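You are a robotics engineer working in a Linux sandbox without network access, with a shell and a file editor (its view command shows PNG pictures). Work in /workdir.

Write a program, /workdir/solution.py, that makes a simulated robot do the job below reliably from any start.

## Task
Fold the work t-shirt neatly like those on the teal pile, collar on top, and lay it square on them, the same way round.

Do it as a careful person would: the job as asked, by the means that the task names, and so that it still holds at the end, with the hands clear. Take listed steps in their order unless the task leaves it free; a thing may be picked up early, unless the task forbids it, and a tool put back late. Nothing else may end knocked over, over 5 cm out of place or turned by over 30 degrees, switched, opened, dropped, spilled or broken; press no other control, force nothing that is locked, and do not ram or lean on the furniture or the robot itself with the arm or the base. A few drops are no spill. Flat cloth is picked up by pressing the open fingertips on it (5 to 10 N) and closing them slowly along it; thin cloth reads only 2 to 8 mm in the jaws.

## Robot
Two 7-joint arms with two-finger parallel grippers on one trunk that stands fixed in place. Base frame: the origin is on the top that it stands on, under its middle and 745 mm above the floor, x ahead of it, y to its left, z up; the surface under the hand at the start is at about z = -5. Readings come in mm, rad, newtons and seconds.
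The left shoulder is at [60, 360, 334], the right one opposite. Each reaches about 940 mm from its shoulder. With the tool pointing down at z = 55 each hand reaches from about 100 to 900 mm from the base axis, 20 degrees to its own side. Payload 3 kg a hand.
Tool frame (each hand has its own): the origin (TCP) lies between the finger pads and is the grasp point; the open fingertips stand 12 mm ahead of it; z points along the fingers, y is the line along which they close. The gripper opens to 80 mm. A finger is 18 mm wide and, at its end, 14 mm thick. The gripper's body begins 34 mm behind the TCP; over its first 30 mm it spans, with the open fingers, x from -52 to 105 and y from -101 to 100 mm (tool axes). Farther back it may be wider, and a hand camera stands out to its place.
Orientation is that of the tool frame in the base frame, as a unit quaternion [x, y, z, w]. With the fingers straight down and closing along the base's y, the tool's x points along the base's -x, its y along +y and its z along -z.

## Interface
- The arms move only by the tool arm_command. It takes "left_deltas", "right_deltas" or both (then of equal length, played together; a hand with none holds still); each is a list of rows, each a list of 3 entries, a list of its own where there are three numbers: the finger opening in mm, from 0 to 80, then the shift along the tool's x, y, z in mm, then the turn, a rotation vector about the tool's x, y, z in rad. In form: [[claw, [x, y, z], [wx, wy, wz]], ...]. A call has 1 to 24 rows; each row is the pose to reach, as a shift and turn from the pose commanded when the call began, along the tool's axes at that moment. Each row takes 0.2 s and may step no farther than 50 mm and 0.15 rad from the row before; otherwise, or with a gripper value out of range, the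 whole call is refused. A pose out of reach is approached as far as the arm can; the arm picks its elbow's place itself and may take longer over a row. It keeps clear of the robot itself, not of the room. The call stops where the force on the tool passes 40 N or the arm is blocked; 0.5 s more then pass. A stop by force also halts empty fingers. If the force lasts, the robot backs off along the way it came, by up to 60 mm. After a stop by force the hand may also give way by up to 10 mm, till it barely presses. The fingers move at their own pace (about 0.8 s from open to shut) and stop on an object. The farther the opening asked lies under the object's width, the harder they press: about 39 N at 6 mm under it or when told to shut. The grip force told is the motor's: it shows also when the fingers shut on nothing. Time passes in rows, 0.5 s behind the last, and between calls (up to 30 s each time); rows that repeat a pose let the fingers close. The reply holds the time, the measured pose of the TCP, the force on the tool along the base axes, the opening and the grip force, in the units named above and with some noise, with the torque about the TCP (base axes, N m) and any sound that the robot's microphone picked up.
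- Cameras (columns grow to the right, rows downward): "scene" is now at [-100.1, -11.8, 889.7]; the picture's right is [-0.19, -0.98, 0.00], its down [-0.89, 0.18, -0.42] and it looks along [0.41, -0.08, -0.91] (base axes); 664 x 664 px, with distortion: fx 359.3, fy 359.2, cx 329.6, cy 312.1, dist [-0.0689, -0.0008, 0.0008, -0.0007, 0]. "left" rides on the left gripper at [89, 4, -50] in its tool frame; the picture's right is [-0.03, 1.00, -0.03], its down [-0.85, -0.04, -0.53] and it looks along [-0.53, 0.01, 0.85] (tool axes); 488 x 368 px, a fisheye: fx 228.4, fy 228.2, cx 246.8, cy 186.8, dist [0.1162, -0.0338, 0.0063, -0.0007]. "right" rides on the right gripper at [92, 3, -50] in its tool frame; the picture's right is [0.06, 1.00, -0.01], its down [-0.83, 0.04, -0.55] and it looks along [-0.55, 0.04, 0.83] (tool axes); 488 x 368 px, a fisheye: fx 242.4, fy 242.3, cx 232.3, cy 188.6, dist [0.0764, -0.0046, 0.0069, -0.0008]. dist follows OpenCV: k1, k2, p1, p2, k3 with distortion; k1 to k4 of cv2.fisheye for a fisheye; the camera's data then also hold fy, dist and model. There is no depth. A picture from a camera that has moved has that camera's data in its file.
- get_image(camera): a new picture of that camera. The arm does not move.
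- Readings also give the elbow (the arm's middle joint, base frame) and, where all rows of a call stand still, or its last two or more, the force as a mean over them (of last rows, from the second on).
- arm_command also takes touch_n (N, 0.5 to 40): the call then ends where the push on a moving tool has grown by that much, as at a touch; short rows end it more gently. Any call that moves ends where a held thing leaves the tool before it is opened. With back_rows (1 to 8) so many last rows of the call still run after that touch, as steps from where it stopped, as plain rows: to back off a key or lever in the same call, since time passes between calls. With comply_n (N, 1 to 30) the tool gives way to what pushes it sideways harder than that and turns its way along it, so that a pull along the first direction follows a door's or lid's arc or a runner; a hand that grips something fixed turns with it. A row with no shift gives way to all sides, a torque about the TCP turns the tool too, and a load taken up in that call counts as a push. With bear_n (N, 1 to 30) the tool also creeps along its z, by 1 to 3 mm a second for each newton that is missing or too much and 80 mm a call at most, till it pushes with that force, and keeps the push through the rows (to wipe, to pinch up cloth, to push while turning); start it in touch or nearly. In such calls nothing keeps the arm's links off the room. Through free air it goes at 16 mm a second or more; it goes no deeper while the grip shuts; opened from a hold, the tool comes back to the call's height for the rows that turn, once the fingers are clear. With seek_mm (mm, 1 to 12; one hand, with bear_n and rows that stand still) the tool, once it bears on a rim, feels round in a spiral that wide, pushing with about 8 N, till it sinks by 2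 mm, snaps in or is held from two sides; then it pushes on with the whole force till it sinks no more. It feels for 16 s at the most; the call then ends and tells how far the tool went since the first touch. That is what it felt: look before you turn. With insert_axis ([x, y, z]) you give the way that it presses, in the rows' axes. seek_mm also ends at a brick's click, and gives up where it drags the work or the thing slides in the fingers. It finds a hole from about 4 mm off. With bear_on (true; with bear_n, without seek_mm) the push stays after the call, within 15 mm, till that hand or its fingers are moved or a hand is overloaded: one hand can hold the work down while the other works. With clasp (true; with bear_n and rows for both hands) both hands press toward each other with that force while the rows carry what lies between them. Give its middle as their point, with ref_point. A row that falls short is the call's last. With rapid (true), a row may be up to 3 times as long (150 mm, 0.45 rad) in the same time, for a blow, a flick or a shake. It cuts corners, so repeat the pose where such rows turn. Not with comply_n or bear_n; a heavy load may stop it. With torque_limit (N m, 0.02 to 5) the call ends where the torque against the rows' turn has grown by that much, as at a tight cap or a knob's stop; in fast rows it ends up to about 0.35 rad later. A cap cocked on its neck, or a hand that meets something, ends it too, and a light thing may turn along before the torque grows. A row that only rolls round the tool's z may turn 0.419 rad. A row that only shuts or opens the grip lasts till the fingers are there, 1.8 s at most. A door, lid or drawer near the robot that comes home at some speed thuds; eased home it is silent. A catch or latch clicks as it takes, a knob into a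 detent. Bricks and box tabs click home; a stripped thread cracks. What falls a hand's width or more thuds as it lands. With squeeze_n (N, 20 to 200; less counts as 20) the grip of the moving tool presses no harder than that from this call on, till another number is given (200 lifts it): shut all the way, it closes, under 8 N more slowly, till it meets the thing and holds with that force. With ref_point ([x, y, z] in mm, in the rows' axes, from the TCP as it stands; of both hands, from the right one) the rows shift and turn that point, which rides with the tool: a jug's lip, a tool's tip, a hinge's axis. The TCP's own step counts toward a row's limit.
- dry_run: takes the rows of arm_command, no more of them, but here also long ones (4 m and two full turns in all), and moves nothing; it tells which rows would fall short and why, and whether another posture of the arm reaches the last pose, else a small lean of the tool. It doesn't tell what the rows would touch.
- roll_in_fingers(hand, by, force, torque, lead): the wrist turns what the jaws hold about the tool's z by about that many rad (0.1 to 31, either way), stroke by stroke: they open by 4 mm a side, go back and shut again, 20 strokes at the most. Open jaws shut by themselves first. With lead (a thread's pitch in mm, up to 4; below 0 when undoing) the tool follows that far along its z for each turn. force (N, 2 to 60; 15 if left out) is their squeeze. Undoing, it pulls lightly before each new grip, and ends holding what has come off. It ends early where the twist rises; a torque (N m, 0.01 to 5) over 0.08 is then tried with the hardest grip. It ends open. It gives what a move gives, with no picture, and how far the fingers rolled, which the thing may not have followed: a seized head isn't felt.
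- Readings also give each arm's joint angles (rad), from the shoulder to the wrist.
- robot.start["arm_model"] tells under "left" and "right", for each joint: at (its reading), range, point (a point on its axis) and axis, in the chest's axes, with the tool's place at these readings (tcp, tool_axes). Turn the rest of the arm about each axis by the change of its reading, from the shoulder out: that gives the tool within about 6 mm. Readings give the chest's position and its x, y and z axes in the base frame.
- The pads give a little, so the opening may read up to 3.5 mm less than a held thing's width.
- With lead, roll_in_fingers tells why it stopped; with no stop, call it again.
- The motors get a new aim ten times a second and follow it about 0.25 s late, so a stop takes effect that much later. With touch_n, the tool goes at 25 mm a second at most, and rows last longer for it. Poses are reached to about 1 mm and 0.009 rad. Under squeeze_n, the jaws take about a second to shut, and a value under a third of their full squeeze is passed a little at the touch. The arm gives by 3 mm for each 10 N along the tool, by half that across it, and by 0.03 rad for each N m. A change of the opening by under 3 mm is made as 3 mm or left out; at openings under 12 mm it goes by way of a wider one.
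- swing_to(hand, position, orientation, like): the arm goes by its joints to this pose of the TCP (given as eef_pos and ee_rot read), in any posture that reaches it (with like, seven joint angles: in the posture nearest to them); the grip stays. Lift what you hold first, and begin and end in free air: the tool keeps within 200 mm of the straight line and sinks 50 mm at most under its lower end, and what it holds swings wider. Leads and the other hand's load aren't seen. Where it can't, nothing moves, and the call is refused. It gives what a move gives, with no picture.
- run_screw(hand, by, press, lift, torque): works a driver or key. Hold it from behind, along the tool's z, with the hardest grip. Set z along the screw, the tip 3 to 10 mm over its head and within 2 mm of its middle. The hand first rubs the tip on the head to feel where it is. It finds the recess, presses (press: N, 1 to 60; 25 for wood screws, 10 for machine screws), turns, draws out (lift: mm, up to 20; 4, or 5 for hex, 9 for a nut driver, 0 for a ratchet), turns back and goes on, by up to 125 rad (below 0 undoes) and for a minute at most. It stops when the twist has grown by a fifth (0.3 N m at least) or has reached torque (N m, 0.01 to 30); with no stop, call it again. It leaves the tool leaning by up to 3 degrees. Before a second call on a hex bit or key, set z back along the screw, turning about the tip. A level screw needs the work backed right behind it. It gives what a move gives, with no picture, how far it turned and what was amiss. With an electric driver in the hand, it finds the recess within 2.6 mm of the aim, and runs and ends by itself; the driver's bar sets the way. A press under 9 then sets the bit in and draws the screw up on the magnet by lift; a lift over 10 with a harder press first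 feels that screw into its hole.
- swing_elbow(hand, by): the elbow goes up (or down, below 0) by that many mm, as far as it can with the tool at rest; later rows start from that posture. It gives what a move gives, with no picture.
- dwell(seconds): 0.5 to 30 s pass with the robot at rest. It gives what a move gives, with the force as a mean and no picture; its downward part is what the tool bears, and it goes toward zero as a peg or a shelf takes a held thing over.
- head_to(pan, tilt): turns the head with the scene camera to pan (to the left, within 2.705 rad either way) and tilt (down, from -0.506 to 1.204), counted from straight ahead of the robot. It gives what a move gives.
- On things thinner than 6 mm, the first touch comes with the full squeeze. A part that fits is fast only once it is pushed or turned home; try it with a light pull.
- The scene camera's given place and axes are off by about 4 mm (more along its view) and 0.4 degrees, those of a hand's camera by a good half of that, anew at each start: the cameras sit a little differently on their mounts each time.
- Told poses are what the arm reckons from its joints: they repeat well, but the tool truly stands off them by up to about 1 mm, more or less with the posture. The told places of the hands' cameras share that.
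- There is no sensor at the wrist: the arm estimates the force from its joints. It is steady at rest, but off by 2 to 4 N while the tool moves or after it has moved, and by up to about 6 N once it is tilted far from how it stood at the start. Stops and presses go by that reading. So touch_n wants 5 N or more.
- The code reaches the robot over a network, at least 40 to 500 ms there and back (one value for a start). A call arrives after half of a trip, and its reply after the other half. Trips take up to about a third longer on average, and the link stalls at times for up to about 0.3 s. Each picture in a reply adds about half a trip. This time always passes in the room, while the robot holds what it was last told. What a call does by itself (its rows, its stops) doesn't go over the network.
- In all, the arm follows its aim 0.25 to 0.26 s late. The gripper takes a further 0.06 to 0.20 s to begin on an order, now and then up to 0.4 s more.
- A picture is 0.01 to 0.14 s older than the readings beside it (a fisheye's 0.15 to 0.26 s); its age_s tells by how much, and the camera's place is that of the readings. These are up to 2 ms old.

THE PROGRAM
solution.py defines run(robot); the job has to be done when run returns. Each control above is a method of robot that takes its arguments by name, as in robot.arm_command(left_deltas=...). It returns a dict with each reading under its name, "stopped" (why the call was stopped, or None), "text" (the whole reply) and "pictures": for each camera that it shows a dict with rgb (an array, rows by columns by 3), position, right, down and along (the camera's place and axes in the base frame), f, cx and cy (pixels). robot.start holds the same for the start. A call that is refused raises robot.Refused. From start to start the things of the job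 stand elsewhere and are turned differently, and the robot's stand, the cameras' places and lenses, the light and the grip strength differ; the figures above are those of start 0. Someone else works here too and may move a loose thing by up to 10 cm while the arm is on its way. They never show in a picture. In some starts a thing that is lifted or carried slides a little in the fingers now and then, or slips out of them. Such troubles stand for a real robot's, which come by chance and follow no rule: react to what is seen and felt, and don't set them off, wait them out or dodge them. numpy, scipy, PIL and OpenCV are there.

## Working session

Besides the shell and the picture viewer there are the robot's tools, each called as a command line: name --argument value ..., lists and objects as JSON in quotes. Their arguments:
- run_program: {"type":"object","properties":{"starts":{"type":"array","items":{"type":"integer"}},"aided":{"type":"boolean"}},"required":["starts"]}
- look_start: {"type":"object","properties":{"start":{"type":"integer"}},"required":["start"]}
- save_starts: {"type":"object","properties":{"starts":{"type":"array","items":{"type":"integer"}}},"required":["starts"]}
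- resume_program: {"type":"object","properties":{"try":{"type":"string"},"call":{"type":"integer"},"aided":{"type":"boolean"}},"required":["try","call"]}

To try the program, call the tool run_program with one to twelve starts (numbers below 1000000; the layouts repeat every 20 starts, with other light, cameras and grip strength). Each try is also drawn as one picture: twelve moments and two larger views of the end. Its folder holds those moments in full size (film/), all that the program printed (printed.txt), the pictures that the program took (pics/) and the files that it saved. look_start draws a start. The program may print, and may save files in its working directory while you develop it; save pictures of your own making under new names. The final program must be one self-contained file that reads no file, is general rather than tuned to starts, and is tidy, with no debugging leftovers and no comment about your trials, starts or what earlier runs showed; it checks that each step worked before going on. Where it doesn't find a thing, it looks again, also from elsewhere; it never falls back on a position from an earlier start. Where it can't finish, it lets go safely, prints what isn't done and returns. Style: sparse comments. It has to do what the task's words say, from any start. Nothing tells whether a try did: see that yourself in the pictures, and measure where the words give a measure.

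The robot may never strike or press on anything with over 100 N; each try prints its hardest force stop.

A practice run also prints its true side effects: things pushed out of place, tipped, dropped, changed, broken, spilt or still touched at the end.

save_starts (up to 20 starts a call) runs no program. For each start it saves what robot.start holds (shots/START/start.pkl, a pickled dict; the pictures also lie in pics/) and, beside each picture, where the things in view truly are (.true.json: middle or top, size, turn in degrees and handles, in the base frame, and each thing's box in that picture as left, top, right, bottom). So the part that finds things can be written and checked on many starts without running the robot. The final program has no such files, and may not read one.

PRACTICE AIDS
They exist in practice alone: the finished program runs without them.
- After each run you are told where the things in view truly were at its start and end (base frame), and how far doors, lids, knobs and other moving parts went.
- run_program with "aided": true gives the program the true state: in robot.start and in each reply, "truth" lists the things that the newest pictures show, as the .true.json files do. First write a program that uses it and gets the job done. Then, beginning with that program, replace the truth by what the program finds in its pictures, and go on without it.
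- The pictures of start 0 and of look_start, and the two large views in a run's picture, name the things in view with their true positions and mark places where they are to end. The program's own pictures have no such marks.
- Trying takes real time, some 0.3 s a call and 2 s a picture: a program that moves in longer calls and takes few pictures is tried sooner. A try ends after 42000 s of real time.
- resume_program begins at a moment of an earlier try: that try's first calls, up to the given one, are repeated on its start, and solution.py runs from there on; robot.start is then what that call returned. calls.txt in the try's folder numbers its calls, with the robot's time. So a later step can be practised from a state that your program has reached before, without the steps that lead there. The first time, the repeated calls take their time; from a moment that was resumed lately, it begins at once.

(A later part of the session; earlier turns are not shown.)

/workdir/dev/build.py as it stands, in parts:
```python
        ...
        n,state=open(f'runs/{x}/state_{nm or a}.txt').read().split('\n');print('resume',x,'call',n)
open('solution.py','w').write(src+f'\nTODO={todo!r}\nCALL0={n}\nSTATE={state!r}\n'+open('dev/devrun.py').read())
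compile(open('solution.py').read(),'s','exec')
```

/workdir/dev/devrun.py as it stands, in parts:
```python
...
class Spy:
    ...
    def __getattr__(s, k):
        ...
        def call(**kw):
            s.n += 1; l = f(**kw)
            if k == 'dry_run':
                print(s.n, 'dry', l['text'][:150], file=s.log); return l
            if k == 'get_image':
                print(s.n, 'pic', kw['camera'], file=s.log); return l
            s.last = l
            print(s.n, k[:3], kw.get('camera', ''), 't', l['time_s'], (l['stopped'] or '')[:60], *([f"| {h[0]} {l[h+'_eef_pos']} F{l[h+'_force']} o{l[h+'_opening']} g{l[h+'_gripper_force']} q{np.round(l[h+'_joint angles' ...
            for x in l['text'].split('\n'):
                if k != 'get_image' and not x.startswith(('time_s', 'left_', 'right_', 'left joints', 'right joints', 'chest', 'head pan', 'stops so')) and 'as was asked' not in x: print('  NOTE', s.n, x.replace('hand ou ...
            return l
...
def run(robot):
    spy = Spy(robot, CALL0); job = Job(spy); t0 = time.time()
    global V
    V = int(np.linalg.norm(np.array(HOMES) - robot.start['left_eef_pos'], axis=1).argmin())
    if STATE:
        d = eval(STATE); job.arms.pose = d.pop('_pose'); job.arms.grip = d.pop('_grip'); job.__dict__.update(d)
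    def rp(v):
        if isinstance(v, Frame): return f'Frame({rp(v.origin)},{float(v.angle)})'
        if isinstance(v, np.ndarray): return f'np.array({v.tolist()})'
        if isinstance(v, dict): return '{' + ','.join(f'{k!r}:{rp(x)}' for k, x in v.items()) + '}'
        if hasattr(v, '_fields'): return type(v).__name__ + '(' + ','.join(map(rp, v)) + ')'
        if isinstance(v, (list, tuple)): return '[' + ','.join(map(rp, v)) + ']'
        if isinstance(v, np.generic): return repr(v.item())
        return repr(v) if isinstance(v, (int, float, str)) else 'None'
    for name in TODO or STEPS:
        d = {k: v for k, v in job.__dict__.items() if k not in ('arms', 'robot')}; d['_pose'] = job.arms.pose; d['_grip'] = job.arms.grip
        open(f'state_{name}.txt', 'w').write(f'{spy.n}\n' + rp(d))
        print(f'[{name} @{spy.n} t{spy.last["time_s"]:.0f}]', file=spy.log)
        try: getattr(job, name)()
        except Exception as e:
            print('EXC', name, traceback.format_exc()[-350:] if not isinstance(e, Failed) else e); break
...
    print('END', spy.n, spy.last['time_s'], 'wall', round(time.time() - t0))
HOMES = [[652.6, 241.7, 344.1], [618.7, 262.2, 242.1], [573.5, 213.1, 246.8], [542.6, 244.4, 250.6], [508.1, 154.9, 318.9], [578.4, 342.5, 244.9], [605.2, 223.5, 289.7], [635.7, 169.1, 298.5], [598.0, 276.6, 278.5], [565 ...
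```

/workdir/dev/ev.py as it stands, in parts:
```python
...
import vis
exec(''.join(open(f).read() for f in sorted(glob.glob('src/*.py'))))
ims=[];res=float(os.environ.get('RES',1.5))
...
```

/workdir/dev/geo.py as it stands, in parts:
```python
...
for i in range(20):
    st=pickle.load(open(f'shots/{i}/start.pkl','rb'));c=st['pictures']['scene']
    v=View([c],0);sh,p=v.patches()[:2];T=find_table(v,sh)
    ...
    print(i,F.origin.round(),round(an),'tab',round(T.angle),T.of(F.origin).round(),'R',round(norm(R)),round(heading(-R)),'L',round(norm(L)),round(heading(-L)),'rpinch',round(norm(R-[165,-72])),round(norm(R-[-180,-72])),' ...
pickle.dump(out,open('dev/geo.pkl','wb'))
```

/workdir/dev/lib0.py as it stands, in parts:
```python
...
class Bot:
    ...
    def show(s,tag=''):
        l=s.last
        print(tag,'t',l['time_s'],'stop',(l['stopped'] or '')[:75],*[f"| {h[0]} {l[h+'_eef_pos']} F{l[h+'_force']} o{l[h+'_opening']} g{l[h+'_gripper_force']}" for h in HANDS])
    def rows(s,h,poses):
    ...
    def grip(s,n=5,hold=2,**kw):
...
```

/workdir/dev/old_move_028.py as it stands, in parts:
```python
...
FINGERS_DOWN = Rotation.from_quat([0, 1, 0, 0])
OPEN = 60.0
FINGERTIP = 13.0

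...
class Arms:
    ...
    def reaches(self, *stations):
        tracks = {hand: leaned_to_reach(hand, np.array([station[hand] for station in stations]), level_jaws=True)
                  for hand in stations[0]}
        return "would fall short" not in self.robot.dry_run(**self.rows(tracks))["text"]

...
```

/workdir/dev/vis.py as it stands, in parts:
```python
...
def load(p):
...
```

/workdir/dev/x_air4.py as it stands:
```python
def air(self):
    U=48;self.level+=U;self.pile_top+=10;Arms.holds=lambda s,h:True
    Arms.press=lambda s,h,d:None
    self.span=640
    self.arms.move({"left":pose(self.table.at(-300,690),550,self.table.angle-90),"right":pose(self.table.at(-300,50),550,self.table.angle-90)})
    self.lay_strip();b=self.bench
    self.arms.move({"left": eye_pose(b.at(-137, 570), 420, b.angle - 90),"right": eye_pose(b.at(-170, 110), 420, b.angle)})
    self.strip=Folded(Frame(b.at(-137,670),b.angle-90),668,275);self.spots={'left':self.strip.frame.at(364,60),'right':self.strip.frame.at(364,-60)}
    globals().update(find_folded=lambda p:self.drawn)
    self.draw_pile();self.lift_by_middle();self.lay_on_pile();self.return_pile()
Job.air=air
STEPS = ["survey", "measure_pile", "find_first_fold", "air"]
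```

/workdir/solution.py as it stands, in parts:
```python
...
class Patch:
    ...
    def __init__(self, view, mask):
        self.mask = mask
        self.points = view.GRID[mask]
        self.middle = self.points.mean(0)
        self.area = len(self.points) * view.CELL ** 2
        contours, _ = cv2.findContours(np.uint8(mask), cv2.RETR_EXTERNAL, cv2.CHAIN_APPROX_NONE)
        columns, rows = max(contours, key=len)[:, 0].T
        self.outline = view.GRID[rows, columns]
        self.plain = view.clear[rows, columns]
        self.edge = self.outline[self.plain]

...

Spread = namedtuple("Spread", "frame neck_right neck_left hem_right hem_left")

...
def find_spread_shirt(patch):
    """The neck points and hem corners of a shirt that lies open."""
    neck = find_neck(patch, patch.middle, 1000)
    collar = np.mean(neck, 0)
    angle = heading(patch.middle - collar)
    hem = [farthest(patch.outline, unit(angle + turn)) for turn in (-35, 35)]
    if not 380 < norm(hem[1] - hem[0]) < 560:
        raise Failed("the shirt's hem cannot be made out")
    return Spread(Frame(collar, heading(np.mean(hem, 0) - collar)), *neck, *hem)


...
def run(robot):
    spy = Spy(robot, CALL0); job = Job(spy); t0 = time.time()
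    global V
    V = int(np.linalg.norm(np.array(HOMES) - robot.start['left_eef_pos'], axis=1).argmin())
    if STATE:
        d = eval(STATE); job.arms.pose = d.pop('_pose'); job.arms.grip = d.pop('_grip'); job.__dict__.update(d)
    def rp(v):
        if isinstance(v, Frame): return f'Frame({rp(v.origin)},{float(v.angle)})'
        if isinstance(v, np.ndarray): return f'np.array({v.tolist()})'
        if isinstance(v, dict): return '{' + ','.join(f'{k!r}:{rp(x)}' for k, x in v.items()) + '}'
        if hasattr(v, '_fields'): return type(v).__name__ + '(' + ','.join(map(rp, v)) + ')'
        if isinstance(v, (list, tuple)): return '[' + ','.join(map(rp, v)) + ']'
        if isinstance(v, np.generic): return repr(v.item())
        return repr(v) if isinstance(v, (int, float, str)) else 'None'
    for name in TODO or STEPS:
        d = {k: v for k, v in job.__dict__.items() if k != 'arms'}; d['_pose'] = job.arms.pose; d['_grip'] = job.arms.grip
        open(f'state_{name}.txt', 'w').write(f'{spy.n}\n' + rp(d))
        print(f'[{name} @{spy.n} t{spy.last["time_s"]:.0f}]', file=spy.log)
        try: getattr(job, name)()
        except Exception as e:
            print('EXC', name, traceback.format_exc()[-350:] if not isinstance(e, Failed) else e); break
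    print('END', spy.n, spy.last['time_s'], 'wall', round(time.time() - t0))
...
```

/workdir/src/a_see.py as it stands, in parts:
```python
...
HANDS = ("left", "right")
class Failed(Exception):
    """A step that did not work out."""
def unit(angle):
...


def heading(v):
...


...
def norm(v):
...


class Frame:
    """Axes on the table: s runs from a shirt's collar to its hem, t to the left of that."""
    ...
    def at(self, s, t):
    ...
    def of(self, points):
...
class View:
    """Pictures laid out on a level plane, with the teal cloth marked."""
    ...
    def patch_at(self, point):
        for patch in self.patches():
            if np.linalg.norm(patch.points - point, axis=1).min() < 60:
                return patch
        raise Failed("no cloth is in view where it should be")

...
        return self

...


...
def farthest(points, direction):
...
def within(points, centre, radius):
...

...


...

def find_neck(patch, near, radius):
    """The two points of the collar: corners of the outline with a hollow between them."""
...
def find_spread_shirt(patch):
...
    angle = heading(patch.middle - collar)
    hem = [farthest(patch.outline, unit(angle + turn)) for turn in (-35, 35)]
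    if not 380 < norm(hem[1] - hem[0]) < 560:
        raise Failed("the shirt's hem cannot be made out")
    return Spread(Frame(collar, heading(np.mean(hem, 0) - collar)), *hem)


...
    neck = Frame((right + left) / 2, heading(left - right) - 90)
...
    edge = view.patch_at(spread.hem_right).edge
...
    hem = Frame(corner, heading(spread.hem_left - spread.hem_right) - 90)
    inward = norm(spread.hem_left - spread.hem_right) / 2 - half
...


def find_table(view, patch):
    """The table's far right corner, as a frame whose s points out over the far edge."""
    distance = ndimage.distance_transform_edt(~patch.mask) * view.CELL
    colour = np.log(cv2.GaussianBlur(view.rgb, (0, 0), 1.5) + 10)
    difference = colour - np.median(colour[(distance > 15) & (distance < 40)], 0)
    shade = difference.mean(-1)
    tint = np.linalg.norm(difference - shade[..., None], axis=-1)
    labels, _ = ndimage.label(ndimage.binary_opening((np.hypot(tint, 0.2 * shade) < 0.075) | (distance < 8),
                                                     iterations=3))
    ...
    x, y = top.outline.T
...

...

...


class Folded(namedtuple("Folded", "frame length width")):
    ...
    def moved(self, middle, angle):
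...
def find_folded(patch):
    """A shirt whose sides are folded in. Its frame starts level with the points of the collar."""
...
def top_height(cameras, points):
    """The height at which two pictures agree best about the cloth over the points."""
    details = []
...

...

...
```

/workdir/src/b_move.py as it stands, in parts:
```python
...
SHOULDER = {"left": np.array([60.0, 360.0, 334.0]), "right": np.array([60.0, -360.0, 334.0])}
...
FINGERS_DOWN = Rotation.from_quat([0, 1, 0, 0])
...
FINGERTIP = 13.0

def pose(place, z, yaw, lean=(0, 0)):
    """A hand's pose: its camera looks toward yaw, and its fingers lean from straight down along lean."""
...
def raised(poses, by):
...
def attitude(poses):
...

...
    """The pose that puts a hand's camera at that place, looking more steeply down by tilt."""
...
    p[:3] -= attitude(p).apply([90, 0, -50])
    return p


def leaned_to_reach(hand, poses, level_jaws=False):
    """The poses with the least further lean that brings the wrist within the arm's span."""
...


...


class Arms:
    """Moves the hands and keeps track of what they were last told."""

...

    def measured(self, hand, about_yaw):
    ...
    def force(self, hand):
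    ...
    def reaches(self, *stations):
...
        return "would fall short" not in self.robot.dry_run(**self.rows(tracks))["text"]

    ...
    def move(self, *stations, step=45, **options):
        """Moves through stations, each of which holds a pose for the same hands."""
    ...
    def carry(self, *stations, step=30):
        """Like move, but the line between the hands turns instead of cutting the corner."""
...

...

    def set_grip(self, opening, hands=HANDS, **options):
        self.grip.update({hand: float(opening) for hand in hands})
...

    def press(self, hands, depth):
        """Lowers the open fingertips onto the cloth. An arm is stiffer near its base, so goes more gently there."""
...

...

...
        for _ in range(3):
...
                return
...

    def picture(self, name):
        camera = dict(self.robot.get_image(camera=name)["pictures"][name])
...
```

View /workdir/pics/t.png

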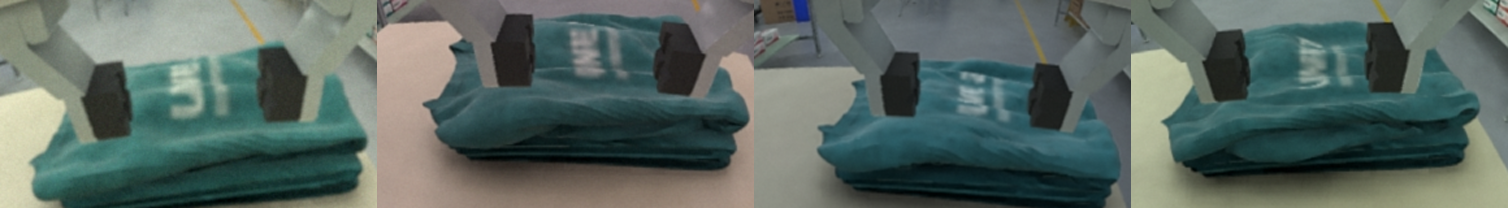

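```bash
cd /workdir && cp src/c_job.py dev/old_job_028.py && cp src/b_move.py dev/old_move_028.py && python - <<'E'
s=open('src/a_see.py').read()
s=s.replace('''Spread = namedtuple(''','''def crossing(along, across, at, reach=4):
    """The along values of those points of an outline whose across value is near at."""
    near = np.abs(across - at) < reach
    if not near.any():
        raise Failed("an edge of the shirt is not in view")
    return along[near]


Spread = namedtuple(''')
s=s.replace('''def find_table(view, patch):''','''def find_fold_line(view, spread, half):
    """Places on the shoulder and on the hem, half to the right of the shirt's middle, and the hem's corner."""
    body = view.patch_at(spread.frame.at(70, 0))
    right, left = find_neck(body, spread.frame.origin, 130)
    neck = Frame((right + left) / 2, heading(left - right) - 90)
    shoulder = neck.at(crossing(*neck.of(body.edge).T, -half).min() + 20, -half)
    edge = view.patch_at(spread.hem_right).edge
    corner = farthest(within(edge, spread.hem_right, 100), unit(spread.frame.angle - 48))
    hem = Frame(corner, heading(spread.hem_left - spread.hem_right) - 90)
    inward = norm(spread.hem_left - spread.hem_right) / 2 - half
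    end = hem.at(crossing(*hem.of(edge).T, inward).max() - 25, inward)
    return Frame(shoulder, neck.angle), Frame(end, hem.angle), corner


def find_table(view, patch):''')
s=s.replace('''Spread = namedtuple("Spread", "frame neck_right neck_left hem_right hem_left")''','''Spread = namedtuple("Spread", "frame hem_right hem_left")''')
s=s.replace('''    """The neck points and hem corners of a shirt that lies open."""
    neck = find_neck(patch, patch.middle, 1000)
    collar = np.mean(neck, 0)
''','''    """The collar and the hem's corners of a shirt that lies open."""
    collar = np.mean(find_neck(patch, patch.middle, 1000), 0)
''').replace("- collar)), *neck, *hem)","- collar)), *hem)")
s=s.replace("        self.area = len(self.points) * view.CELL ** 2\n","")
s=s.replace('''        raise Failed("no cloth is in view where it should be")
''','''        raise Failed("no cloth is in view where it should be")

    def without(self, patch):
        self.cloth &= ~ndimage.binary_dilation(patch.mask, iterations=4)
        return self

    def differs_from(self, other):
        changed = (self.cloth != other.cloth) & self.clear & other.clear
        return ndimage.binary_erosion(changed, iterations=6).any()
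''')
open('src/a_see.py','w').write(s)

s=open('src/b_move.py').read()
s=s.replace('''    def set_grip(self''','''    def swing(self, hand, goal, elbow_out):
        """Takes an empty hand to a pose, with its elbow turned away from the other arm by about so many rad."""
        goal = leaned_to_reach(hand, goal[None])[0]
        mirror = 1 if hand == "left" else -1
        way = heading(goal[:2] - SHOULDER[hand][:2])
        like = [-mirror * np.radians(way) - elbow_out, 0.3, elbow_out, 2.0, -elbow_out / 2, 1.0,
                mirror * np.radians(goal[3] - way)]
        self.reading = self.robot.swing_to(hand=hand, position=goal[:3].tolist(),
                                           orientation=attitude(goal).as_quat().tolist(), like=list(map(float, like)))
        self.pose[hand] = self.measured(hand, goal[3]) if self.reading["stopped"] else goal
        if self.reading["stopped"]:
            raise Failed(self.reading["stopped"])

    def set_grip(self''')
a=s.index("    def pinch(");b=s.index("    def picture(")
s=s[:a]+'''    def hover(self, spots, height):
        self.move(raised(with_level_jaws(spots), height))

    def pinch(self, spots, margin, thickness):
        """Pinches up cloth whose top is within margin of the spots. A catch thinner than asked is tried again."""
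        spots, opening = with_level_jaws(spots), max(self.grip.values())
        self.hover(spots, FINGERTIP + margin + 12)
        hands = list(spots)
        for _ in range(3):
            self.move(raised({hand: spots[hand] for hand in hands}, FINGERTIP + margin))
            self.press(hands, 2 * margin + 12)
            self.set_grip(0, hands, squeeze_n=30)
            print('PINCH', *[f"{self.reading[h + '_opening']}@{self.reading[h + '_gripper_force']:.0f}" for h in spots], end=' ')  #dbg
            hands = [hand for hand in spots if self.reading[hand + "_opening"] < thickness]
            if not hands:
                return
            self.set_grip(opening, hands)
        raise Failed("the fingers do not catch all layers of the cloth")

'''+s[b:]
s=s.replace('''class Arms:''','''def with_level_jaws(poses):
    return {hand: leaned_to_reach(hand, p[None], level_jaws=True)[0] for hand, p in poses.items()}


class Arms:''')
s=s.replace('''        tracks = {hand: leaned_to_reach(hand, np.array([station[hand] for station in stations]), level_jaws=True)
                  for hand in stations[0]}
''','''        tracks = {hand: np.array([with_level_jaws(station)[hand] for station in stations]) for hand in stations[0]}
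''')
s=s.replace("OPEN = 60.0\n","OPEN, WIDE = 60.0, 76.0\n")
s=s.replace('FINGERS_DOWN =','LEFT_BASE_CORNERS = np.array([[160.0, 265.0], [160.0, 455.0]])\nFINGERS_DOWN =')
s=s.replace('''def leaned_to_reach(''','''def eye_pose(place, z, yaw, tilt=16):
    """The pose that puts a hand's camera at that place, looking more steeply down by tilt."""
    p = pose(place, z, yaw, -tilt * unit(yaw))
    p[:3] -= attitude(p).apply([90, 0, -50])
    return p


def leaned_to_reach(''',1)
open('src/b_move.py','w').write(s)
s=open('dev/devrun.py').read()
s=s.replace("""g{l[h+'_gripper_force']}" for h""","""g{l[h+'_gripper_force']} q{np.round(l[h+'_joint angles'],1).tolist()}" for h""")
s=s.replace("if k != 'arms'}","if k not in ('arms', 'robot')}")
s=s.replace("    print('END', spy.n","    print([(round(t['top_z'] - job.level), t['lies_open']) for t in robot.get_image(camera='left').get('truth', []) if 'lies_open' in t], end=' ')\n    print('END', spy.n")
open('dev/devrun.py','w').write(s)
s=open('dev/ev.py').read().replace("[-len(pics):]","")
open('dev/ev.py','w').write(s)
E
cat > src/c_job.py <<'E'


# ---------------------------------------------------------------- the job

class Job:
    def __init__(self, robot):
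        self.robot, self.arms = robot, Arms(robot)
        self.level = -5.0  # of the table, till the fingers have felt it
        self.displaced = False

    def look(self, station, z, find):
        """Applies find to what the hands see from the station, or else from higher up and aside."""
        for offset in ([0, 0, 0], [0, 0, 60], [-30, 50, 60]):
            poses = {hand: p + [*offset, 0, 0, 0] for hand, p in station.items()}
            self.arms.move(poses, poses)
            try:
                return find(View([self.arms.picture(hand) for hand in poses], z))
            except Failed as trouble:
                why = trouble
                print('AGAIN', why, end=' ')  #dbg
        raise why

    def over(self, place, aside=0):
        return {"left": eye_pose(place + [-50, aside], self.level + 520, 0, 18)}

    def survey(self):
        for pan in (None, 0.2, -0.1):
            if pan is not None:
                self.arms.move({"left": pose((600, 300), 400, 0), "right": pose((600, -300), 400, 0)})
                self.robot.head_to(pan=pan, tilt=1.1)
            view = View([self.arms.picture("scene")], self.level + 5)
            patches = view.patches()
            try:
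                if len(patches) < 2:
                    raise Failed("the shirt and the pile are not both in view")
                self.spread, self.table = find_spread_shirt(patches[0]), find_table(view, patches[0])
                self.pile_at = patches[1].middle
                return
            except Failed as trouble:
                why = trouble
                print('AGAIN', why, end=' ')  #dbg
        raise why

    def measure_pile(self):
        arms, cameras = self.arms, []
        for aside in (-170, 0):
            arms.move(self.over(self.pile_at, aside), self.over(self.pile_at, aside))
            cameras.append(arms.picture("left"))
        patch = View(cameras, self.level + 40).patch_at(self.pile_at)
        self.pile_top = top_height(cameras, within(patch.points, patch.middle, 110)[::3])

        def find(view):
            pile = find_folded(view.patch_at(patch.middle))
            if not (200 < pile.width < pile.length < 450 and abs(pile.frame.angle) < 45):
                raise Failed("no pile with its collar toward the robot can be made out")
            return pile

        self.pile = self.look(self.over(patch.middle), self.pile_top, find)
        print('V', V, 'PILE', self.pile_top, round(self.pile.length), round(self.pile.width), end=' ')  #dbg

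    def approach_fold_line(self):
        """Brings the hands over the ends of the right fold line. Tells whether the shirt still lies there."""
        arms, spread = self.arms, self.spread
        yaw = spread.frame.angle - 8
        arms.swing("right", pose((600, -250), 280, yaw), 0.7)
        arms.move({"left": pose((430, 60), 320, yaw)})
        view, shoulder, hem, corner = self.look(
            {"left": eye_pose(spread.frame.at(20, -20), self.level + 310, yaw),
             "right": eye_pose(spread.hem_right + [-60, 0], self.level + 320, yaw, 6)},
            self.level + 4, lambda view: (view, *find_fold_line(view, spread, self.pile.width / 2 - 14)))
        self.table = Frame(self.table.origin + corner - spread.hem_right, self.table.angle)
        self.spots = spots = {hand: pose(end.origin, self.level + 3, end.angle)
                              for hand, end in zip(HANDS, (shoulder, hem))}
        arms.hover(spots, 170)
        for lean in range(0, 40, 6):  # away from the right arm's base
            spots["left"][4:] = -lean * shoulder.axes[0]
            if arms.reaches(*(raised({"left": spots["left"]}, height) for height in (120, 75, 40, 5))):
                break
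        print('LEAN', lean, end=' ')  #dbg
        arms.hover(spots, 90)
        return not View([arms.picture("left")], self.level + 4).differs_from(view)

    def pinch_fold_line(self):
        arms = self.arms
        for _ in range(3):
            if self.approach_fold_line():
                break
            print('MOVED', end=' ')  #dbg
            arms.move(raised(arms.pose, 100), {"left": pose((430, 60), 320, 0), "right": pose((600, -250), 280, 0)})
            self.survey()
        else:
            raise Failed("the shirt does not stay where it was seen")
        arms.pinch(self.spots, margin=14, thickness=3.15)
        self.level = np.mean([arms.reading[hand + "_eef_pos"][2] for hand in HANDS]) - FINGERTIP - 3.5

    def hang_by_fold_line(self):
        """Lifts the shirt so that its right side falls behind it, turns it along the table and pulls it taut."""
        arms = self.arms
        left, right = (self.spots[hand][:2] for hand in HANDS)

        def line(middle, height, angle, length):
            return {hand: pose(middle + side * length / 2 * unit(angle), self.level + height, angle)
                    for hand, side in zip(HANDS, (-1, 1))}

        angle, length = self.table.angle - 90, norm(right - left)
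        middle = self.table.at(-300, 370)
        arms.carry(line((left + right) / 2 + [40, 0], 150, heading(right - left) - 12, length + 25),
                   line(middle + [60, 0], 400, angle / 2, length + 70),
                   line(middle, 550, angle, length + 140), step=38)
        for self.span in np.arange(length + 165, length + 300, 12):
            taut = line(middle, 550, angle, self.span)
            arms.carry(taut, taut)
            if (arms.force("left") - arms.force("right"))[:2] @ unit(angle) / 2 > 4:
                return
        raise Failed("the shirt does not come taut between the hands")

    def within_reach(self):
        """Where the pile has to lie for the right hand to reach over it, clear of the left arm's base."""
        pile = self.pile
        room = max(-pile.frame.of(LEFT_BASE_CORNERS)[:, 0].max() - 30, 0)
        for aside in range(0, 300, 5):
            turn = -np.degrees(min(aside / 1000, 2 * room / (pile.width + aside)))
            goal = pile.moved(pile.middle + aside * unit(pile.frame.angle - 90 + turn / 2), pile.frame.angle + turn)
            if norm(goal.frame.at(pile.length - 35, -65) - SHOULDER["right"][:2]) < 875:
                return goal
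        raise Failed("the pile is too far from the right hand")

    def lay_strip(self):
        """Lays the left side down going away, and the front over it coming back."""
        arms, table, goal = self.arms, self.table, self.within_reach()
        room = -table.of(SHOULDER["right"][:2])[0]
        free = table.of([goal.frame.at(s, -goal.width / 2) for s in (0, goal.length)])[:, 1].min()
        self.bench = bench = Frame(table.at(-np.clip(room - 570, 30, 130), np.clip(free - self.span - 75, -50, 80)),
                                   table.angle)

        def line(s, height, slack=0, lean=0, droop=0):
            return {hand: pose(bench.at(s, t), self.level + height - lower, bench.angle - 90, lean * bench.axes[0])
                    for hand, t, lower in (("left", self.span - slack / 2, 0), ("right", slack / 2, droop))}

        width = self.pile.width - 8  # the folds open a little later on
        arms.carry(line(-240, 515), line(-240, 510), line(-235, 500), line(-75, 375),
                   line(0, width + 38, droop=15), line(0, width + 12, droop=15), line(-60, width - 38, 5, droop=15),
                   line(82 - width, 90, 10, 10, 5), line(22 - width, 26, 20, 18), step=25)
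        arms.set_grip(34)
        arms.move(line(5 - width, 80, 0, 10))
        arms.grip = {hand: WIDE for hand in HANDS}

    def check_strip(self):
        bench, pile = self.bench, self.pile

        def find(view):
            patch = view.patch_at(bench.at(-pile.width / 2, self.span / 2))
            strip = find_folded(patch)
            neck = strip.frame.of(np.mean(find_neck(patch, strip.frame.origin, 130), 0))
            if abs(strip.width - pile.width) > 35 or strip.length < 0.9 * self.span or abs(neck[1]) > 35:
                raise Failed("the shirt's sides are not folded in evenly")
            s, t = strip.frame.of(patch.edge).T
            print('STRIP', [(round(t[abs(s - q) < 6].min()), round(t[abs(s - q) < 6].max())) for q in (70, 360, 620)], round(neck[1]), end=' ')  #dbg
            fold = pile.length + 12
            left, right = (np.median(crossing(t[side], s[side], fold, 25)) for side in (t > 0, t < 0))
            return patch, Frame(strip.frame.at(fold, (left + right) / 2), strip.frame.angle), left - right

        self.strip, self.fold, width = self.look(
            {"left": eye_pose(bench.at(-pile.width / 2, self.span - 70), self.level + 420, bench.angle - 90),
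             "right": eye_pose(bench.at(-170, 110), self.level + 420, bench.angle)}, self.level + 8, find)
        self.span = width - 2 * 60  # far enough in to hold the folded-in sides as well

    def find_pile(self, near):
        def find(view):
            pile = find_folded(view.without(self.strip).patch_at(near))
            if abs(pile.length - self.pile.length) > 25 or abs(pile.width - self.pile.width) > 25:
                raise Failed("the pile cannot be made out")
            return self.pile.moved(pile.middle, pile.frame.angle)

        return self.look(self.over(near), self.pile_top, find)

    def slide_pile(self, pile, goal):
        """Pushes the lowest shirt by its side with both fingertips, which also steer it."""
        arms = self.arms
        side = np.sign(pile.frame.of(goal.middle)[1])

        def station(frame, gap, height=0):
            return {"left": pose(frame.at(pile.length / 2, -side * (pile.width / 2 + 20 + gap)),
                                 self.level + 20.5 + height, frame.angle - side * 90, 27 * side * frame.axes[1])}

        arms.grip["left"] = WIDE
        arms.move(*(station(pile.frame, 35, height) for height in (170, 50, 15, 4)))
        arms.move(station(pile.frame, 20), station(pile.frame, 0), station(goal.frame, -2), step=15, touch_n=20)
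        back = np.r_[-side * 30 * goal.frame.axes[1], 8, 0, 0, 0]
        clear = {"left": arms.pose["left"] + back}
        arms.move(clear, raised(clear, 160))

    def draw_pile(self):
        self.pile = self.drawn = self.find_pile(self.pile.middle)
        goal = self.within_reach()
        if norm(goal.middle - self.pile.middle) > 1:
            self.displaced, self.drawn = True, goal
            self.slide_pile(self.pile, goal)
            self.drawn = self.find_pile(goal.middle)
            print('DRAWN', round(norm(goal.middle - self.pile.middle)), (goal.frame.of(self.drawn.middle) - goal.frame.of(goal.middle)).round(), round(self.drawn.frame.angle - goal.frame.angle, 1))  #dbg
            if norm(self.drawn.middle - goal.middle) > 35:
                raise Failed("the pile does not come within reach of both hands")

    def across(self, frame, s, height, wider=0, splay=0):
        """The hands side by side on a line across the frame, leaning apart so that their wrists keep clear."""
        return {hand: pose(frame.at(s, side * (self.span + wider) / 2), self.level + height, frame.angle - side * 90,
                           side * (splay * frame.axes[0] - self.apart[hand] * frame.axes[1]))
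                for hand, side in zip(HANDS, (1, -1))}

    def hang_by_middle(self):
        arms, fold = self.arms, self.fold
        self.apart = {"left": 11, "right": 18}
        above = self.across(fold, 0, 220, wider=200)
        arms.swing("right", above["right"], 0.3)
        arms.swing("left", above["left"], 0.7)
        while self.apart["right"] < 32 and not arms.reaches(*(self.across(fold, 0, height, wider=-20)
                                                              for height in (80, 15))):
            self.apart["right"] += 4
        print('APART', round(self.apart['right']), end=' ')  #dbg
        arms.hover(self.across(fold, 0, 8), 75)
        arms.pinch(self.across(fold, 0, 8), margin=5, thickness=5.3)
        self.span += (0, 5)[V % 2]
        arms.carry(self.across(fold, 0, 60, splay=3), self.across(fold, 0, 400, splay=6), step=35)

    def lay_on_pile(self):
        """Sets the hanging ends down at the pile's collar and draws the fold to its far edge."""
        arms, frame = self.arms, self.drawn.frame
        length, top = self.pile.length, self.pile_top + 5 - self.level
        path = [(60, length + 70), (0, length + 40), (-14, length + 28), (13, length - 12),
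                (length - 131, 140), (length - 38, 70)]
        stations = [self.across(frame, s, top + height) for s, height in path]
        arms.carry(*stations[:2], step=35)
        arms.carry(*stations[2:], step=25)
        arms.set_grip(40)
        arms.move({"left": arms.pose["left"] + [0, 0, 80, 0, 0, 0],
                   "right": arms.pose["right"] + [-10, -30, 70, 0, 0, 0]},
                  {**self.over(self.drawn.middle), "right": pose((500, -150), 280, 30)})

    def find_stack(self, near):
        return self.look(self.over(near), self.pile_top + 15, lambda view: view.patch_at(near))

    def check_packet(self):
        patch, pile = self.find_stack(self.drawn.middle), self.drawn
        find_neck(patch, pile.frame.origin, 130)
        s, t = pile.frame.of(patch.outline).T
        beyond = max(-s.min(), s.max() - pile.length, np.abs(t).max() - pile.width / 2)
        print('BEYOND', round(beyond), end=' ')  #dbg
        if beyond > 30:
            raise Failed(f"the shirt lies {beyond:.0f} mm over an edge of the pile")

    def return_pile(self):
        stack, home = self.drawn, self.pile
        for _ in range(3):
            if not self.displaced:
                return
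            self.slide_pile(stack, home)
            seen = find_folded(self.find_stack(home.middle))
            stack = home.moved(seen.middle, seen.frame.angle)
            print('HOME', (home.frame.of(stack.middle) - home.frame.of(home.middle)).round(), end=' ')  #dbg
            self.displaced = abs(home.frame.of(stack.middle)[1]) > 25
        if self.displaced:
            raise Failed("the pile does not slide back to its place")


STEPS = ["survey", "measure_pile", "pinch_fold_line", "hang_by_fold_line", "lay_strip", "check_strip", "draw_pile", "hang_by_middle", "lay_on_pile", "check_packet", "return_pile"]
E
cat > dev/mkair.py <<'E'
import sys,pickle,glob
exec(''.join(open(f).read() for f in sorted(glob.glob('src/*.py'))))
G=pickle.load(open('dev/geo.pkl','rb'));D=[]
for i in range(20):
    c=pickle.load(open(f'shots/{i}/start.pkl','rb'))['pictures']['scene'];v=View([c],0);sp=find_spread_shirt(v.patches()[0])
    a,b,_=find_fold_line(v,sp,122);g=G[i]
    D.append(np.r_[g[0],g[1],g[2],g[3],sp.frame.origin,sp.frame.angle,sp.hem_right,sp.hem_left,a.origin,a.angle,b.origin,b.angle].round(1).tolist())
open('dev/x_air5.py','w').write(f'DATA={D}\n'+'''
def air(self):
    arms=self.arms;g=globals();real=print
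    Arms.holds=lambda s,h:True
    def pinch(s,spots,margin,thickness): s.hover(spots,13);s.grip={h:0. for h in HANDS}
    Arms.pinch=pinch;Arms.picture=lambda s,n:None;Arms.set_grip=lambda s,o,**k:None
    Arms.force=lambda s,h:np.r_[(10 if h=='left' and self.span>635 else 0)*unit(self.table.angle-90),0]
    g['View']=type('W',(),{'__init__':lambda s,*a:None,'differs_from':lambda s,o:False})
    def look(st,z,find): arms.move(st);return answers.pop(0)()
    self.look=look;log=[];g['print']=lambda *a,**k: real(*a,**k) if 'file' in k else log.append(' '.join(map(str,a)))
    for i in [k for k in LAYOUTS if LAYOUTS.index(k)%2==V%2]:
        d=np.array(DATA[i]);self.level=42;self.pile_top=66;log.clear();real(f'[layout {i}]',file=self.robot.log)
        self.pile=Folded(None,348,271).moved(d[:2],d[2]);self.table=Frame(d[3:5],d[5]);self.spread=Spread(Frame(d[6:8],d[8]),d[9:11],d[11:13])
        def drawn(): w=self.within_reach();return w.moved(w.frame.at(180,-4),w.frame.angle+3)
        answers=[lambda:(None,Frame(d[13:15],d[15]),Frame(d[16:18],d[18]),d[9:11]),lambda:(None,Frame(self.bench.at(-135,310),self.bench.angle-90),262),lambda:self.pile,drawn,lambda:None]
        g['find_folded']=lambda p:self.pile
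        try:
            n='home';arms.swing('right',pose((550,-230),300,0),.1);arms.swing('left',pose(HOMES[i][:2],300,0),.1)
            arms.move(self.over(self.pile.middle,-170),self.over(self.pile.middle))
            for n in ["pinch_fold_line", "hang_by_fold_line", "lay_strip", "check_strip", "draw_pile", "hang_by_middle", "lay_on_pile", "return_pile"]:
                real(f'[{n}]',file=self.robot.log);getattr(self,n)()
            real(i,'ok',*[x for x in log if x.startswith(('  NOTE','APART 2','APART 3'))],end='; ')
        except Exception as e:
            real('\\n',i,n,repr(e)[:200],*[x for x in log if x.startswith(('  NOTE','AT'))][-2:])
            try: arms.move({'left':arms.pose['left']+[0,60,40,0,0,0],'right':arms.pose['right']+[0,-60,40,0,0,0]})
            except Failed: pass
    g['print']=real
Job.air=air
LAYOUTS='''+(sys.argv[1] if len(sys.argv)>1 else 'list(range(20))')+'''
STEPS = ["air"]
''')
E
python dev/mkair.py && python dev/build.py air air dev/x_air5.py && echo built
```

```text
built
```

```bash
cd /workdir && ls && wc -l src/*.py dev/*.py && cat src/c_job.py
```

```text
dev
pics
runs
shots
solution.py
src
start0
   298 src/a_see.py
   199 src/b_move.py
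   265 src/c_job.py
    18 dev/arm.py
    13 dev/build.py
    31 dev/chain.py
    44 dev/devrun.py
    13 dev/e1.py
    30 dev/e2.py
     7 dev/e3.py
    28 dev/e4.py
    23 dev/ev.py
    16 dev/fz.py
    14 dev/geo.py
   113 dev/lib0.py
    38 dev/mkair.py
   209 dev/old_job_028.py
   176 dev/old_job_drag.py
   195 dev/old_job_facedown.py
   166 dev/old_move_028.py
    21 dev/seg0.py
    13 dev/sheet.py
     3 dev/stack.py
    15 dev/t1.py
    13 dev/t2.py
    10 dev/t3.py
     9 dev/tv.py
    32 dev/vis.py
     5 dev/x_air.py
    13 dev/x_air2.py
    13 dev/x_air3.py
    12 dev/x_air4.py
    31 dev/x_air5.py
    23 dev/x_dry.py
    36 dev/x_pinch.py
    22 dev/x_pinch2.py
    16 dev/x_push.py
    33 dev/x_table.py
  2216 total


# ---------------------------------------------------------------- the job

class Job:
    def __init__(self, robot):
        self.robot, self.arms = robot, Arms(robot)
        self.level = -5.0  # of the table, till the fingers have felt it
        self.displaced = False

    def look(self, station, z, find):
        """Applies find to what the hands see from the station, or else from higher up and aside."""
        for offset in ([0, 0, 0], [0, 0, 60], [-30, 50, 60]):
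            poses = {hand: p + [*offset, 0, 0, 0] for hand, p in station.items()}
            self.arms.move(poses, poses)
            try:
                return find(View([self.arms.picture(hand) for hand in poses], z))
            except Failed as trouble:
                why = trouble
                print('AGAIN', why, end=' ')  #dbg
        raise why

    def over(self, place, aside=0):
        return {"left": eye_pose(place + [-50, aside], self.level + 520, 0, 18)}

    def survey(self):
        for pan in (None, 0.2, -0.1):
            if pan is not None:
                self.arms.move({"left": pose((600, 300), 400, 0), "right": pose((600, -300), 400, 0)})
                self.robot.head_to(pan=pan, tilt=1.1)
            view = View([self.arms.picture("scene")], self.level + 5)
            patches = view.patches()
            try:
                if len(patches) < 2:
                    raise Failed("the shirt and the pile are not both in view")
                self.spread, self.table = find_spread_shirt(patches[0]), find_table(view, patches[0])
                self.pile_at = patches[1].middle
                return
            except Failed as trouble:
                why = trouble
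                print('AGAIN', why, end=' ')  #dbg
        raise why

    def measure_pile(self):
        arms, cameras = self.arms, []
        for aside in (-170, 0):
            arms.move(self.over(self.pile_at, aside), self.over(self.pile_at, aside))
            cameras.append(arms.picture("left"))
        patch = View(cameras, self.level + 40).patch_at(self.pile_at)
        self.pile_top = top_height(cameras, within(patch.points, patch.middle, 110)[::3])

        def find(view):
            pile = find_folded(view.patch_at(patch.middle))
            if not (200 < pile.width < pile.length < 450 and abs(pile.frame.angle) < 45):
                raise Failed("no pile with its collar toward the robot can be made out")
            return pile

        self.pile = self.look(self.over(patch.middle), self.pile_top, find)
        print('V', V, 'PILE', self.pile_top, round(self.pile.length), round(self.pile.width), end=' ')  #dbg

    def approach_fold_line(self):
        """Brings the hands over the ends of the right fold line. Tells whether the shirt still lies there."""
        arms, spread = self.arms, self.spread
        yaw = spread.frame.angle - 8
        arms.swing("right", pose((600, -250), 280, yaw), 0.7)
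        arms.move({"left": pose((430, 60), 320, yaw)})
        view, shoulder, hem, corner = self.look(
            {"left": eye_pose(spread.frame.at(20, -20), self.level + 310, yaw),
             "right": eye_pose(spread.hem_right + [-60, 0], self.level + 320, yaw, 6)},
            self.level + 4, lambda view: (view, *find_fold_line(view, spread, self.pile.width / 2 - 14)))
        self.table = Frame(self.table.origin + corner - spread.hem_right, self.table.angle)
        self.spots = spots = {hand: pose(end.origin, self.level + 3, end.angle)
                              for hand, end in zip(HANDS, (shoulder, hem))}
        arms.hover(spots, 170)
        for lean in range(0, 40, 6):  # away from the right arm's base
            spots["left"][4:] = -lean * shoulder.axes[0]
            if arms.reaches(*(raised({"left": spots["left"]}, height) for height in (120, 75, 40, 5))):
                break
        print('LEAN', lean, end=' ')  #dbg
        arms.hover(spots, 90)
        return not View([arms.picture("left")], self.level + 4).differs_from(view)

    def pinch_fold_line(self):
        arms = self.arms
        for _ in range(3):
            if self.approach_fold_line():
                break
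            print('MOVED', end=' ')  #dbg
            arms.move(raised(arms.pose, 100), {"left": pose((430, 60), 320, 0), "right": pose((600, -250), 280, 0)})
            self.survey()
        else:
            raise Failed("the shirt does not stay where it was seen")
        arms.pinch(self.spots, margin=14, thickness=3.15)
        self.level = np.mean([arms.reading[hand + "_eef_pos"][2] for hand in HANDS]) - FINGERTIP - 3.5

    def hang_by_fold_line(self):
        """Lifts the shirt so that its right side falls behind it, turns it along the table and pulls it taut."""
        arms = self.arms
        left, right = (self.spots[hand][:2] for hand in HANDS)

        def line(middle, height, angle, length):
            return {hand: pose(middle + side * length / 2 * unit(angle), self.level + height, angle)
                    for hand, side in zip(HANDS, (-1, 1))}

        angle, length = self.table.angle - 90, norm(right - left)
        middle = self.table.at(-300, 370)
        arms.carry(line((left + right) / 2 + [40, 0], 150, heading(right - left) - 12, length + 25),
                   line(middle + [60, 0], 400, angle / 2, length + 70),
                   line(middle, 550, angle, length + 140), step=38)
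        for self.span in np.arange(length + 165, length + 300, 12):
            taut = line(middle, 550, angle, self.span)
            arms.carry(taut, taut)
            if (arms.force("left") - arms.force("right"))[:2] @ unit(angle) / 2 > 4:
                return
        raise Failed("the shirt does not come taut between the hands")

    def within_reach(self):
        """Where the pile has to lie for the right hand to reach over it, clear of the left arm's base."""
        pile = self.pile
        room = max(-pile.frame.of(LEFT_BASE_CORNERS)[:, 0].max() - 30, 0)
        for aside in range(0, 300, 5):
            turn = -np.degrees(min(aside / 1000, 2 * room / (pile.width + aside)))
            goal = pile.moved(pile.middle + aside * unit(pile.frame.angle - 90 + turn / 2), pile.frame.angle + turn)
            if norm(goal.frame.at(pile.length - 35, -65) - SHOULDER["right"][:2]) < 875:
                return goal
        raise Failed("the pile is too far from the right hand")

    def lay_strip(self):
        """Lays the left side down going away, and the front over it coming back."""
        arms, table, goal = self.arms, self.table, self.within_reach()
        room = -table.of(SHOULDER["right"][:2])[0]
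        free = table.of([goal.frame.at(s, -goal.width / 2) for s in (0, goal.length)])[:, 1].min()
        self.bench = bench = Frame(table.at(-np.clip(room - 570, 30, 130), np.clip(free - self.span - 75, -50, 80)),
                                   table.angle)

        def line(s, height, slack=0, lean=0, droop=0):
            return {hand: pose(bench.at(s, t), self.level + height - lower, bench.angle - 90, lean * bench.axes[0])
                    for hand, t, lower in (("left", self.span - slack / 2, 0), ("right", slack / 2, droop))}

        width = self.pile.width - 8  # the folds open a little later on
        arms.carry(line(-240, 515), line(-240, 510), line(-235, 500), line(-75, 375),
                   line(0, width + 38, droop=15), line(0, width + 12, droop=15), line(-60, width - 38, 5, droop=15),
                   line(82 - width, 90, 10, 10, 5), line(22 - width, 26, 20, 18), step=25)
        arms.set_grip(34)
        arms.move(line(5 - width, 80, 0, 10))
        arms.grip = {hand: WIDE for hand in HANDS}

    def check_strip(self):
        bench, pile = self.bench, self.pile

        def find(view):
            patch = view.patch_at(bench.at(-pile.width / 2, self.span / 2))
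            strip = find_folded(patch)
            neck = strip.frame.of(np.mean(find_neck(patch, strip.frame.origin, 130), 0))
            if abs(strip.width - pile.width) > 35 or strip.length < 0.9 * self.span or abs(neck[1]) > 35:
                raise Failed("the shirt's sides are not folded in evenly")
            s, t = strip.frame.of(patch.edge).T
            print('STRIP', [(round(t[abs(s - q) < 6].min()), round(t[abs(s - q) < 6].max())) for q in (70, 360, 620)], round(neck[1]), end=' ')  #dbg
            fold = pile.length + 12
            left, right = (np.median(crossing(t[side], s[side], fold, 25)) for side in (t > 0, t < 0))
            return patch, Frame(strip.frame.at(fold, (left + right) / 2), strip.frame.angle), left - right

        self.strip, self.fold, width = self.look(
            {"left": eye_pose(bench.at(-pile.width / 2, self.span - 70), self.level + 420, bench.angle - 90),
             "right": eye_pose(bench.at(-170, 110), self.level + 420, bench.angle)}, self.level + 8, find)
        self.span = width - 2 * 60  # far enough in to hold the folded-in sides as well

    def find_pile(self, near):
        def find(view):
            pile = find_folded(view.without(self.strip).patch_at(near))
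            if abs(pile.length - self.pile.length) > 25 or abs(pile.width - self.pile.width) > 25:
                raise Failed("the pile cannot be made out")
            return self.pile.moved(pile.middle, pile.frame.angle)

        return self.look(self.over(near), self.pile_top, find)

    def slide_pile(self, pile, goal):
        """Pushes the lowest shirt by its side with both fingertips, which also steer it."""
        arms = self.arms
        side = np.sign(pile.frame.of(goal.middle)[1])

        def station(frame, gap, height=0):
            return {"left": pose(frame.at(pile.length / 2, -side * (pile.width / 2 + 20 + gap)),
                                 self.level + 20.5 + height, frame.angle - side * 90, 27 * side * frame.axes[1])}

        arms.grip["left"] = WIDE
        arms.move(*(station(pile.frame, 35, height) for height in (170, 50, 15, 4)))
        arms.move(station(pile.frame, 20), station(pile.frame, 0), station(goal.frame, -2), step=15, touch_n=20)
        back = np.r_[-side * 30 * goal.frame.axes[1], 8, 0, 0, 0]
        clear = {"left": arms.pose["left"] + back}
        arms.move(clear, raised(clear, 160))

    def draw_pile(self):
        self.pile = self.drawn = self.find_pile(self.pile.middle)
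        goal = self.within_reach()
        if norm(goal.middle - self.pile.middle) > 1:
            self.displaced, self.drawn = True, goal
            self.slide_pile(self.pile, goal)
            self.drawn = self.find_pile(goal.middle)
            print('DRAWN', round(norm(goal.middle - self.pile.middle)), (goal.frame.of(self.drawn.middle) - goal.frame.of(goal.middle)).round(), round(self.drawn.frame.angle - goal.frame.angle, 1))  #dbg
            if norm(self.drawn.middle - goal.middle) > 35:
                raise Failed("the pile does not come within reach of both hands")

    def across(self, frame, s, height, wider=0, splay=0):
        """The hands side by side on a line across the frame, leaning apart so that their wrists keep clear."""
        return {hand: pose(frame.at(s, side * (self.span + wider) / 2), self.level + height, frame.angle - side * 90,
                           side * (splay * frame.axes[0] - self.apart[hand] * frame.axes[1]))
                for hand, side in zip(HANDS, (1, -1))}

    def hang_by_middle(self):
        arms, fold = self.arms, self.fold
        self.apart = {"left": 11, "right": 18}
        above = self.across(fold, 0, 220, wider=200)
        arms.swing("right", above["right"], 0.3)
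        arms.swing("left", above["left"], 0.7)
        while self.apart["right"] < 32 and not arms.reaches(*(self.across(fold, 0, height, wider=-20)
                                                              for height in (80, 15))):
            self.apart["right"] += 4
        print('APART', round(self.apart['right']), end=' ')  #dbg
        arms.hover(self.across(fold, 0, 8), 75)
        arms.pinch(self.across(fold, 0, 8), margin=5, thickness=5.3)
        self.span += (0, 5)[V % 2]
        arms.carry(self.across(fold, 0, 60, splay=3), self.across(fold, 0, 400, splay=6), step=35)

    def lay_on_pile(self):
        """Sets the hanging ends down at the pile's collar and draws the fold to its far edge."""
        arms, frame = self.arms, self.drawn.frame
        length, top = self.pile.length, self.pile_top + 5 - self.level
        path = [(60, length + 70), (0, length + 40), (-14, length + 28), (13, length - 12),
                (length - 131, 140), (length - 38, 70)]
        stations = [self.across(frame, s, top + height) for s, height in path]
        arms.carry(*stations[:2], step=35)
        arms.carry(*stations[2:], step=25)
        arms.set_grip(40)
        arms.move({"left": arms.pose["left"] + [0, 0, 80, 0, 0, 0],
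                   "right": arms.pose["right"] + [-10, -30, 70, 0, 0, 0]},
                  {**self.over(self.drawn.middle), "right": pose((500, -150), 280, 30)})

    def find_stack(self, near):
        return self.look(self.over(near), self.pile_top + 15, lambda view: view.patch_at(near))

    def check_packet(self):
        patch, pile = self.find_stack(self.drawn.middle), self.drawn
        find_neck(patch, pile.frame.origin, 130)
        s, t = pile.frame.of(patch.outline).T
        beyond = max(-s.min(), s.max() - pile.length, np.abs(t).max() - pile.width / 2)
        print('BEYOND', round(beyond), end=' ')  #dbg
        if beyond > 30:
            raise Failed(f"the shirt lies {beyond:.0f} mm over an edge of the pile")

    def return_pile(self):
        stack, home = self.drawn, self.pile
        for _ in range(3):
            if not self.displaced:
                return
            self.slide_pile(stack, home)
            seen = find_folded(self.find_stack(home.middle))
            stack = home.moved(seen.middle, seen.frame.angle)
            print('HOME', (home.frame.of(stack.middle) - home.frame.of(home.middle)).round(), end=' ')  #dbg
            self.displaced = abs(home.frame.of(stack.middle)[1]) > 25
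        if self.displaced:
            raise Failed("the pile does not slide back to its place")


STEPS = ["survey", "measure_pile", "pinch_fold_line", "hang_by_fold_line", "lay_strip", "check_strip", "draw_pile", "hang_by_middle", "lay_on_pile", "check_packet", "return_pile"]
```

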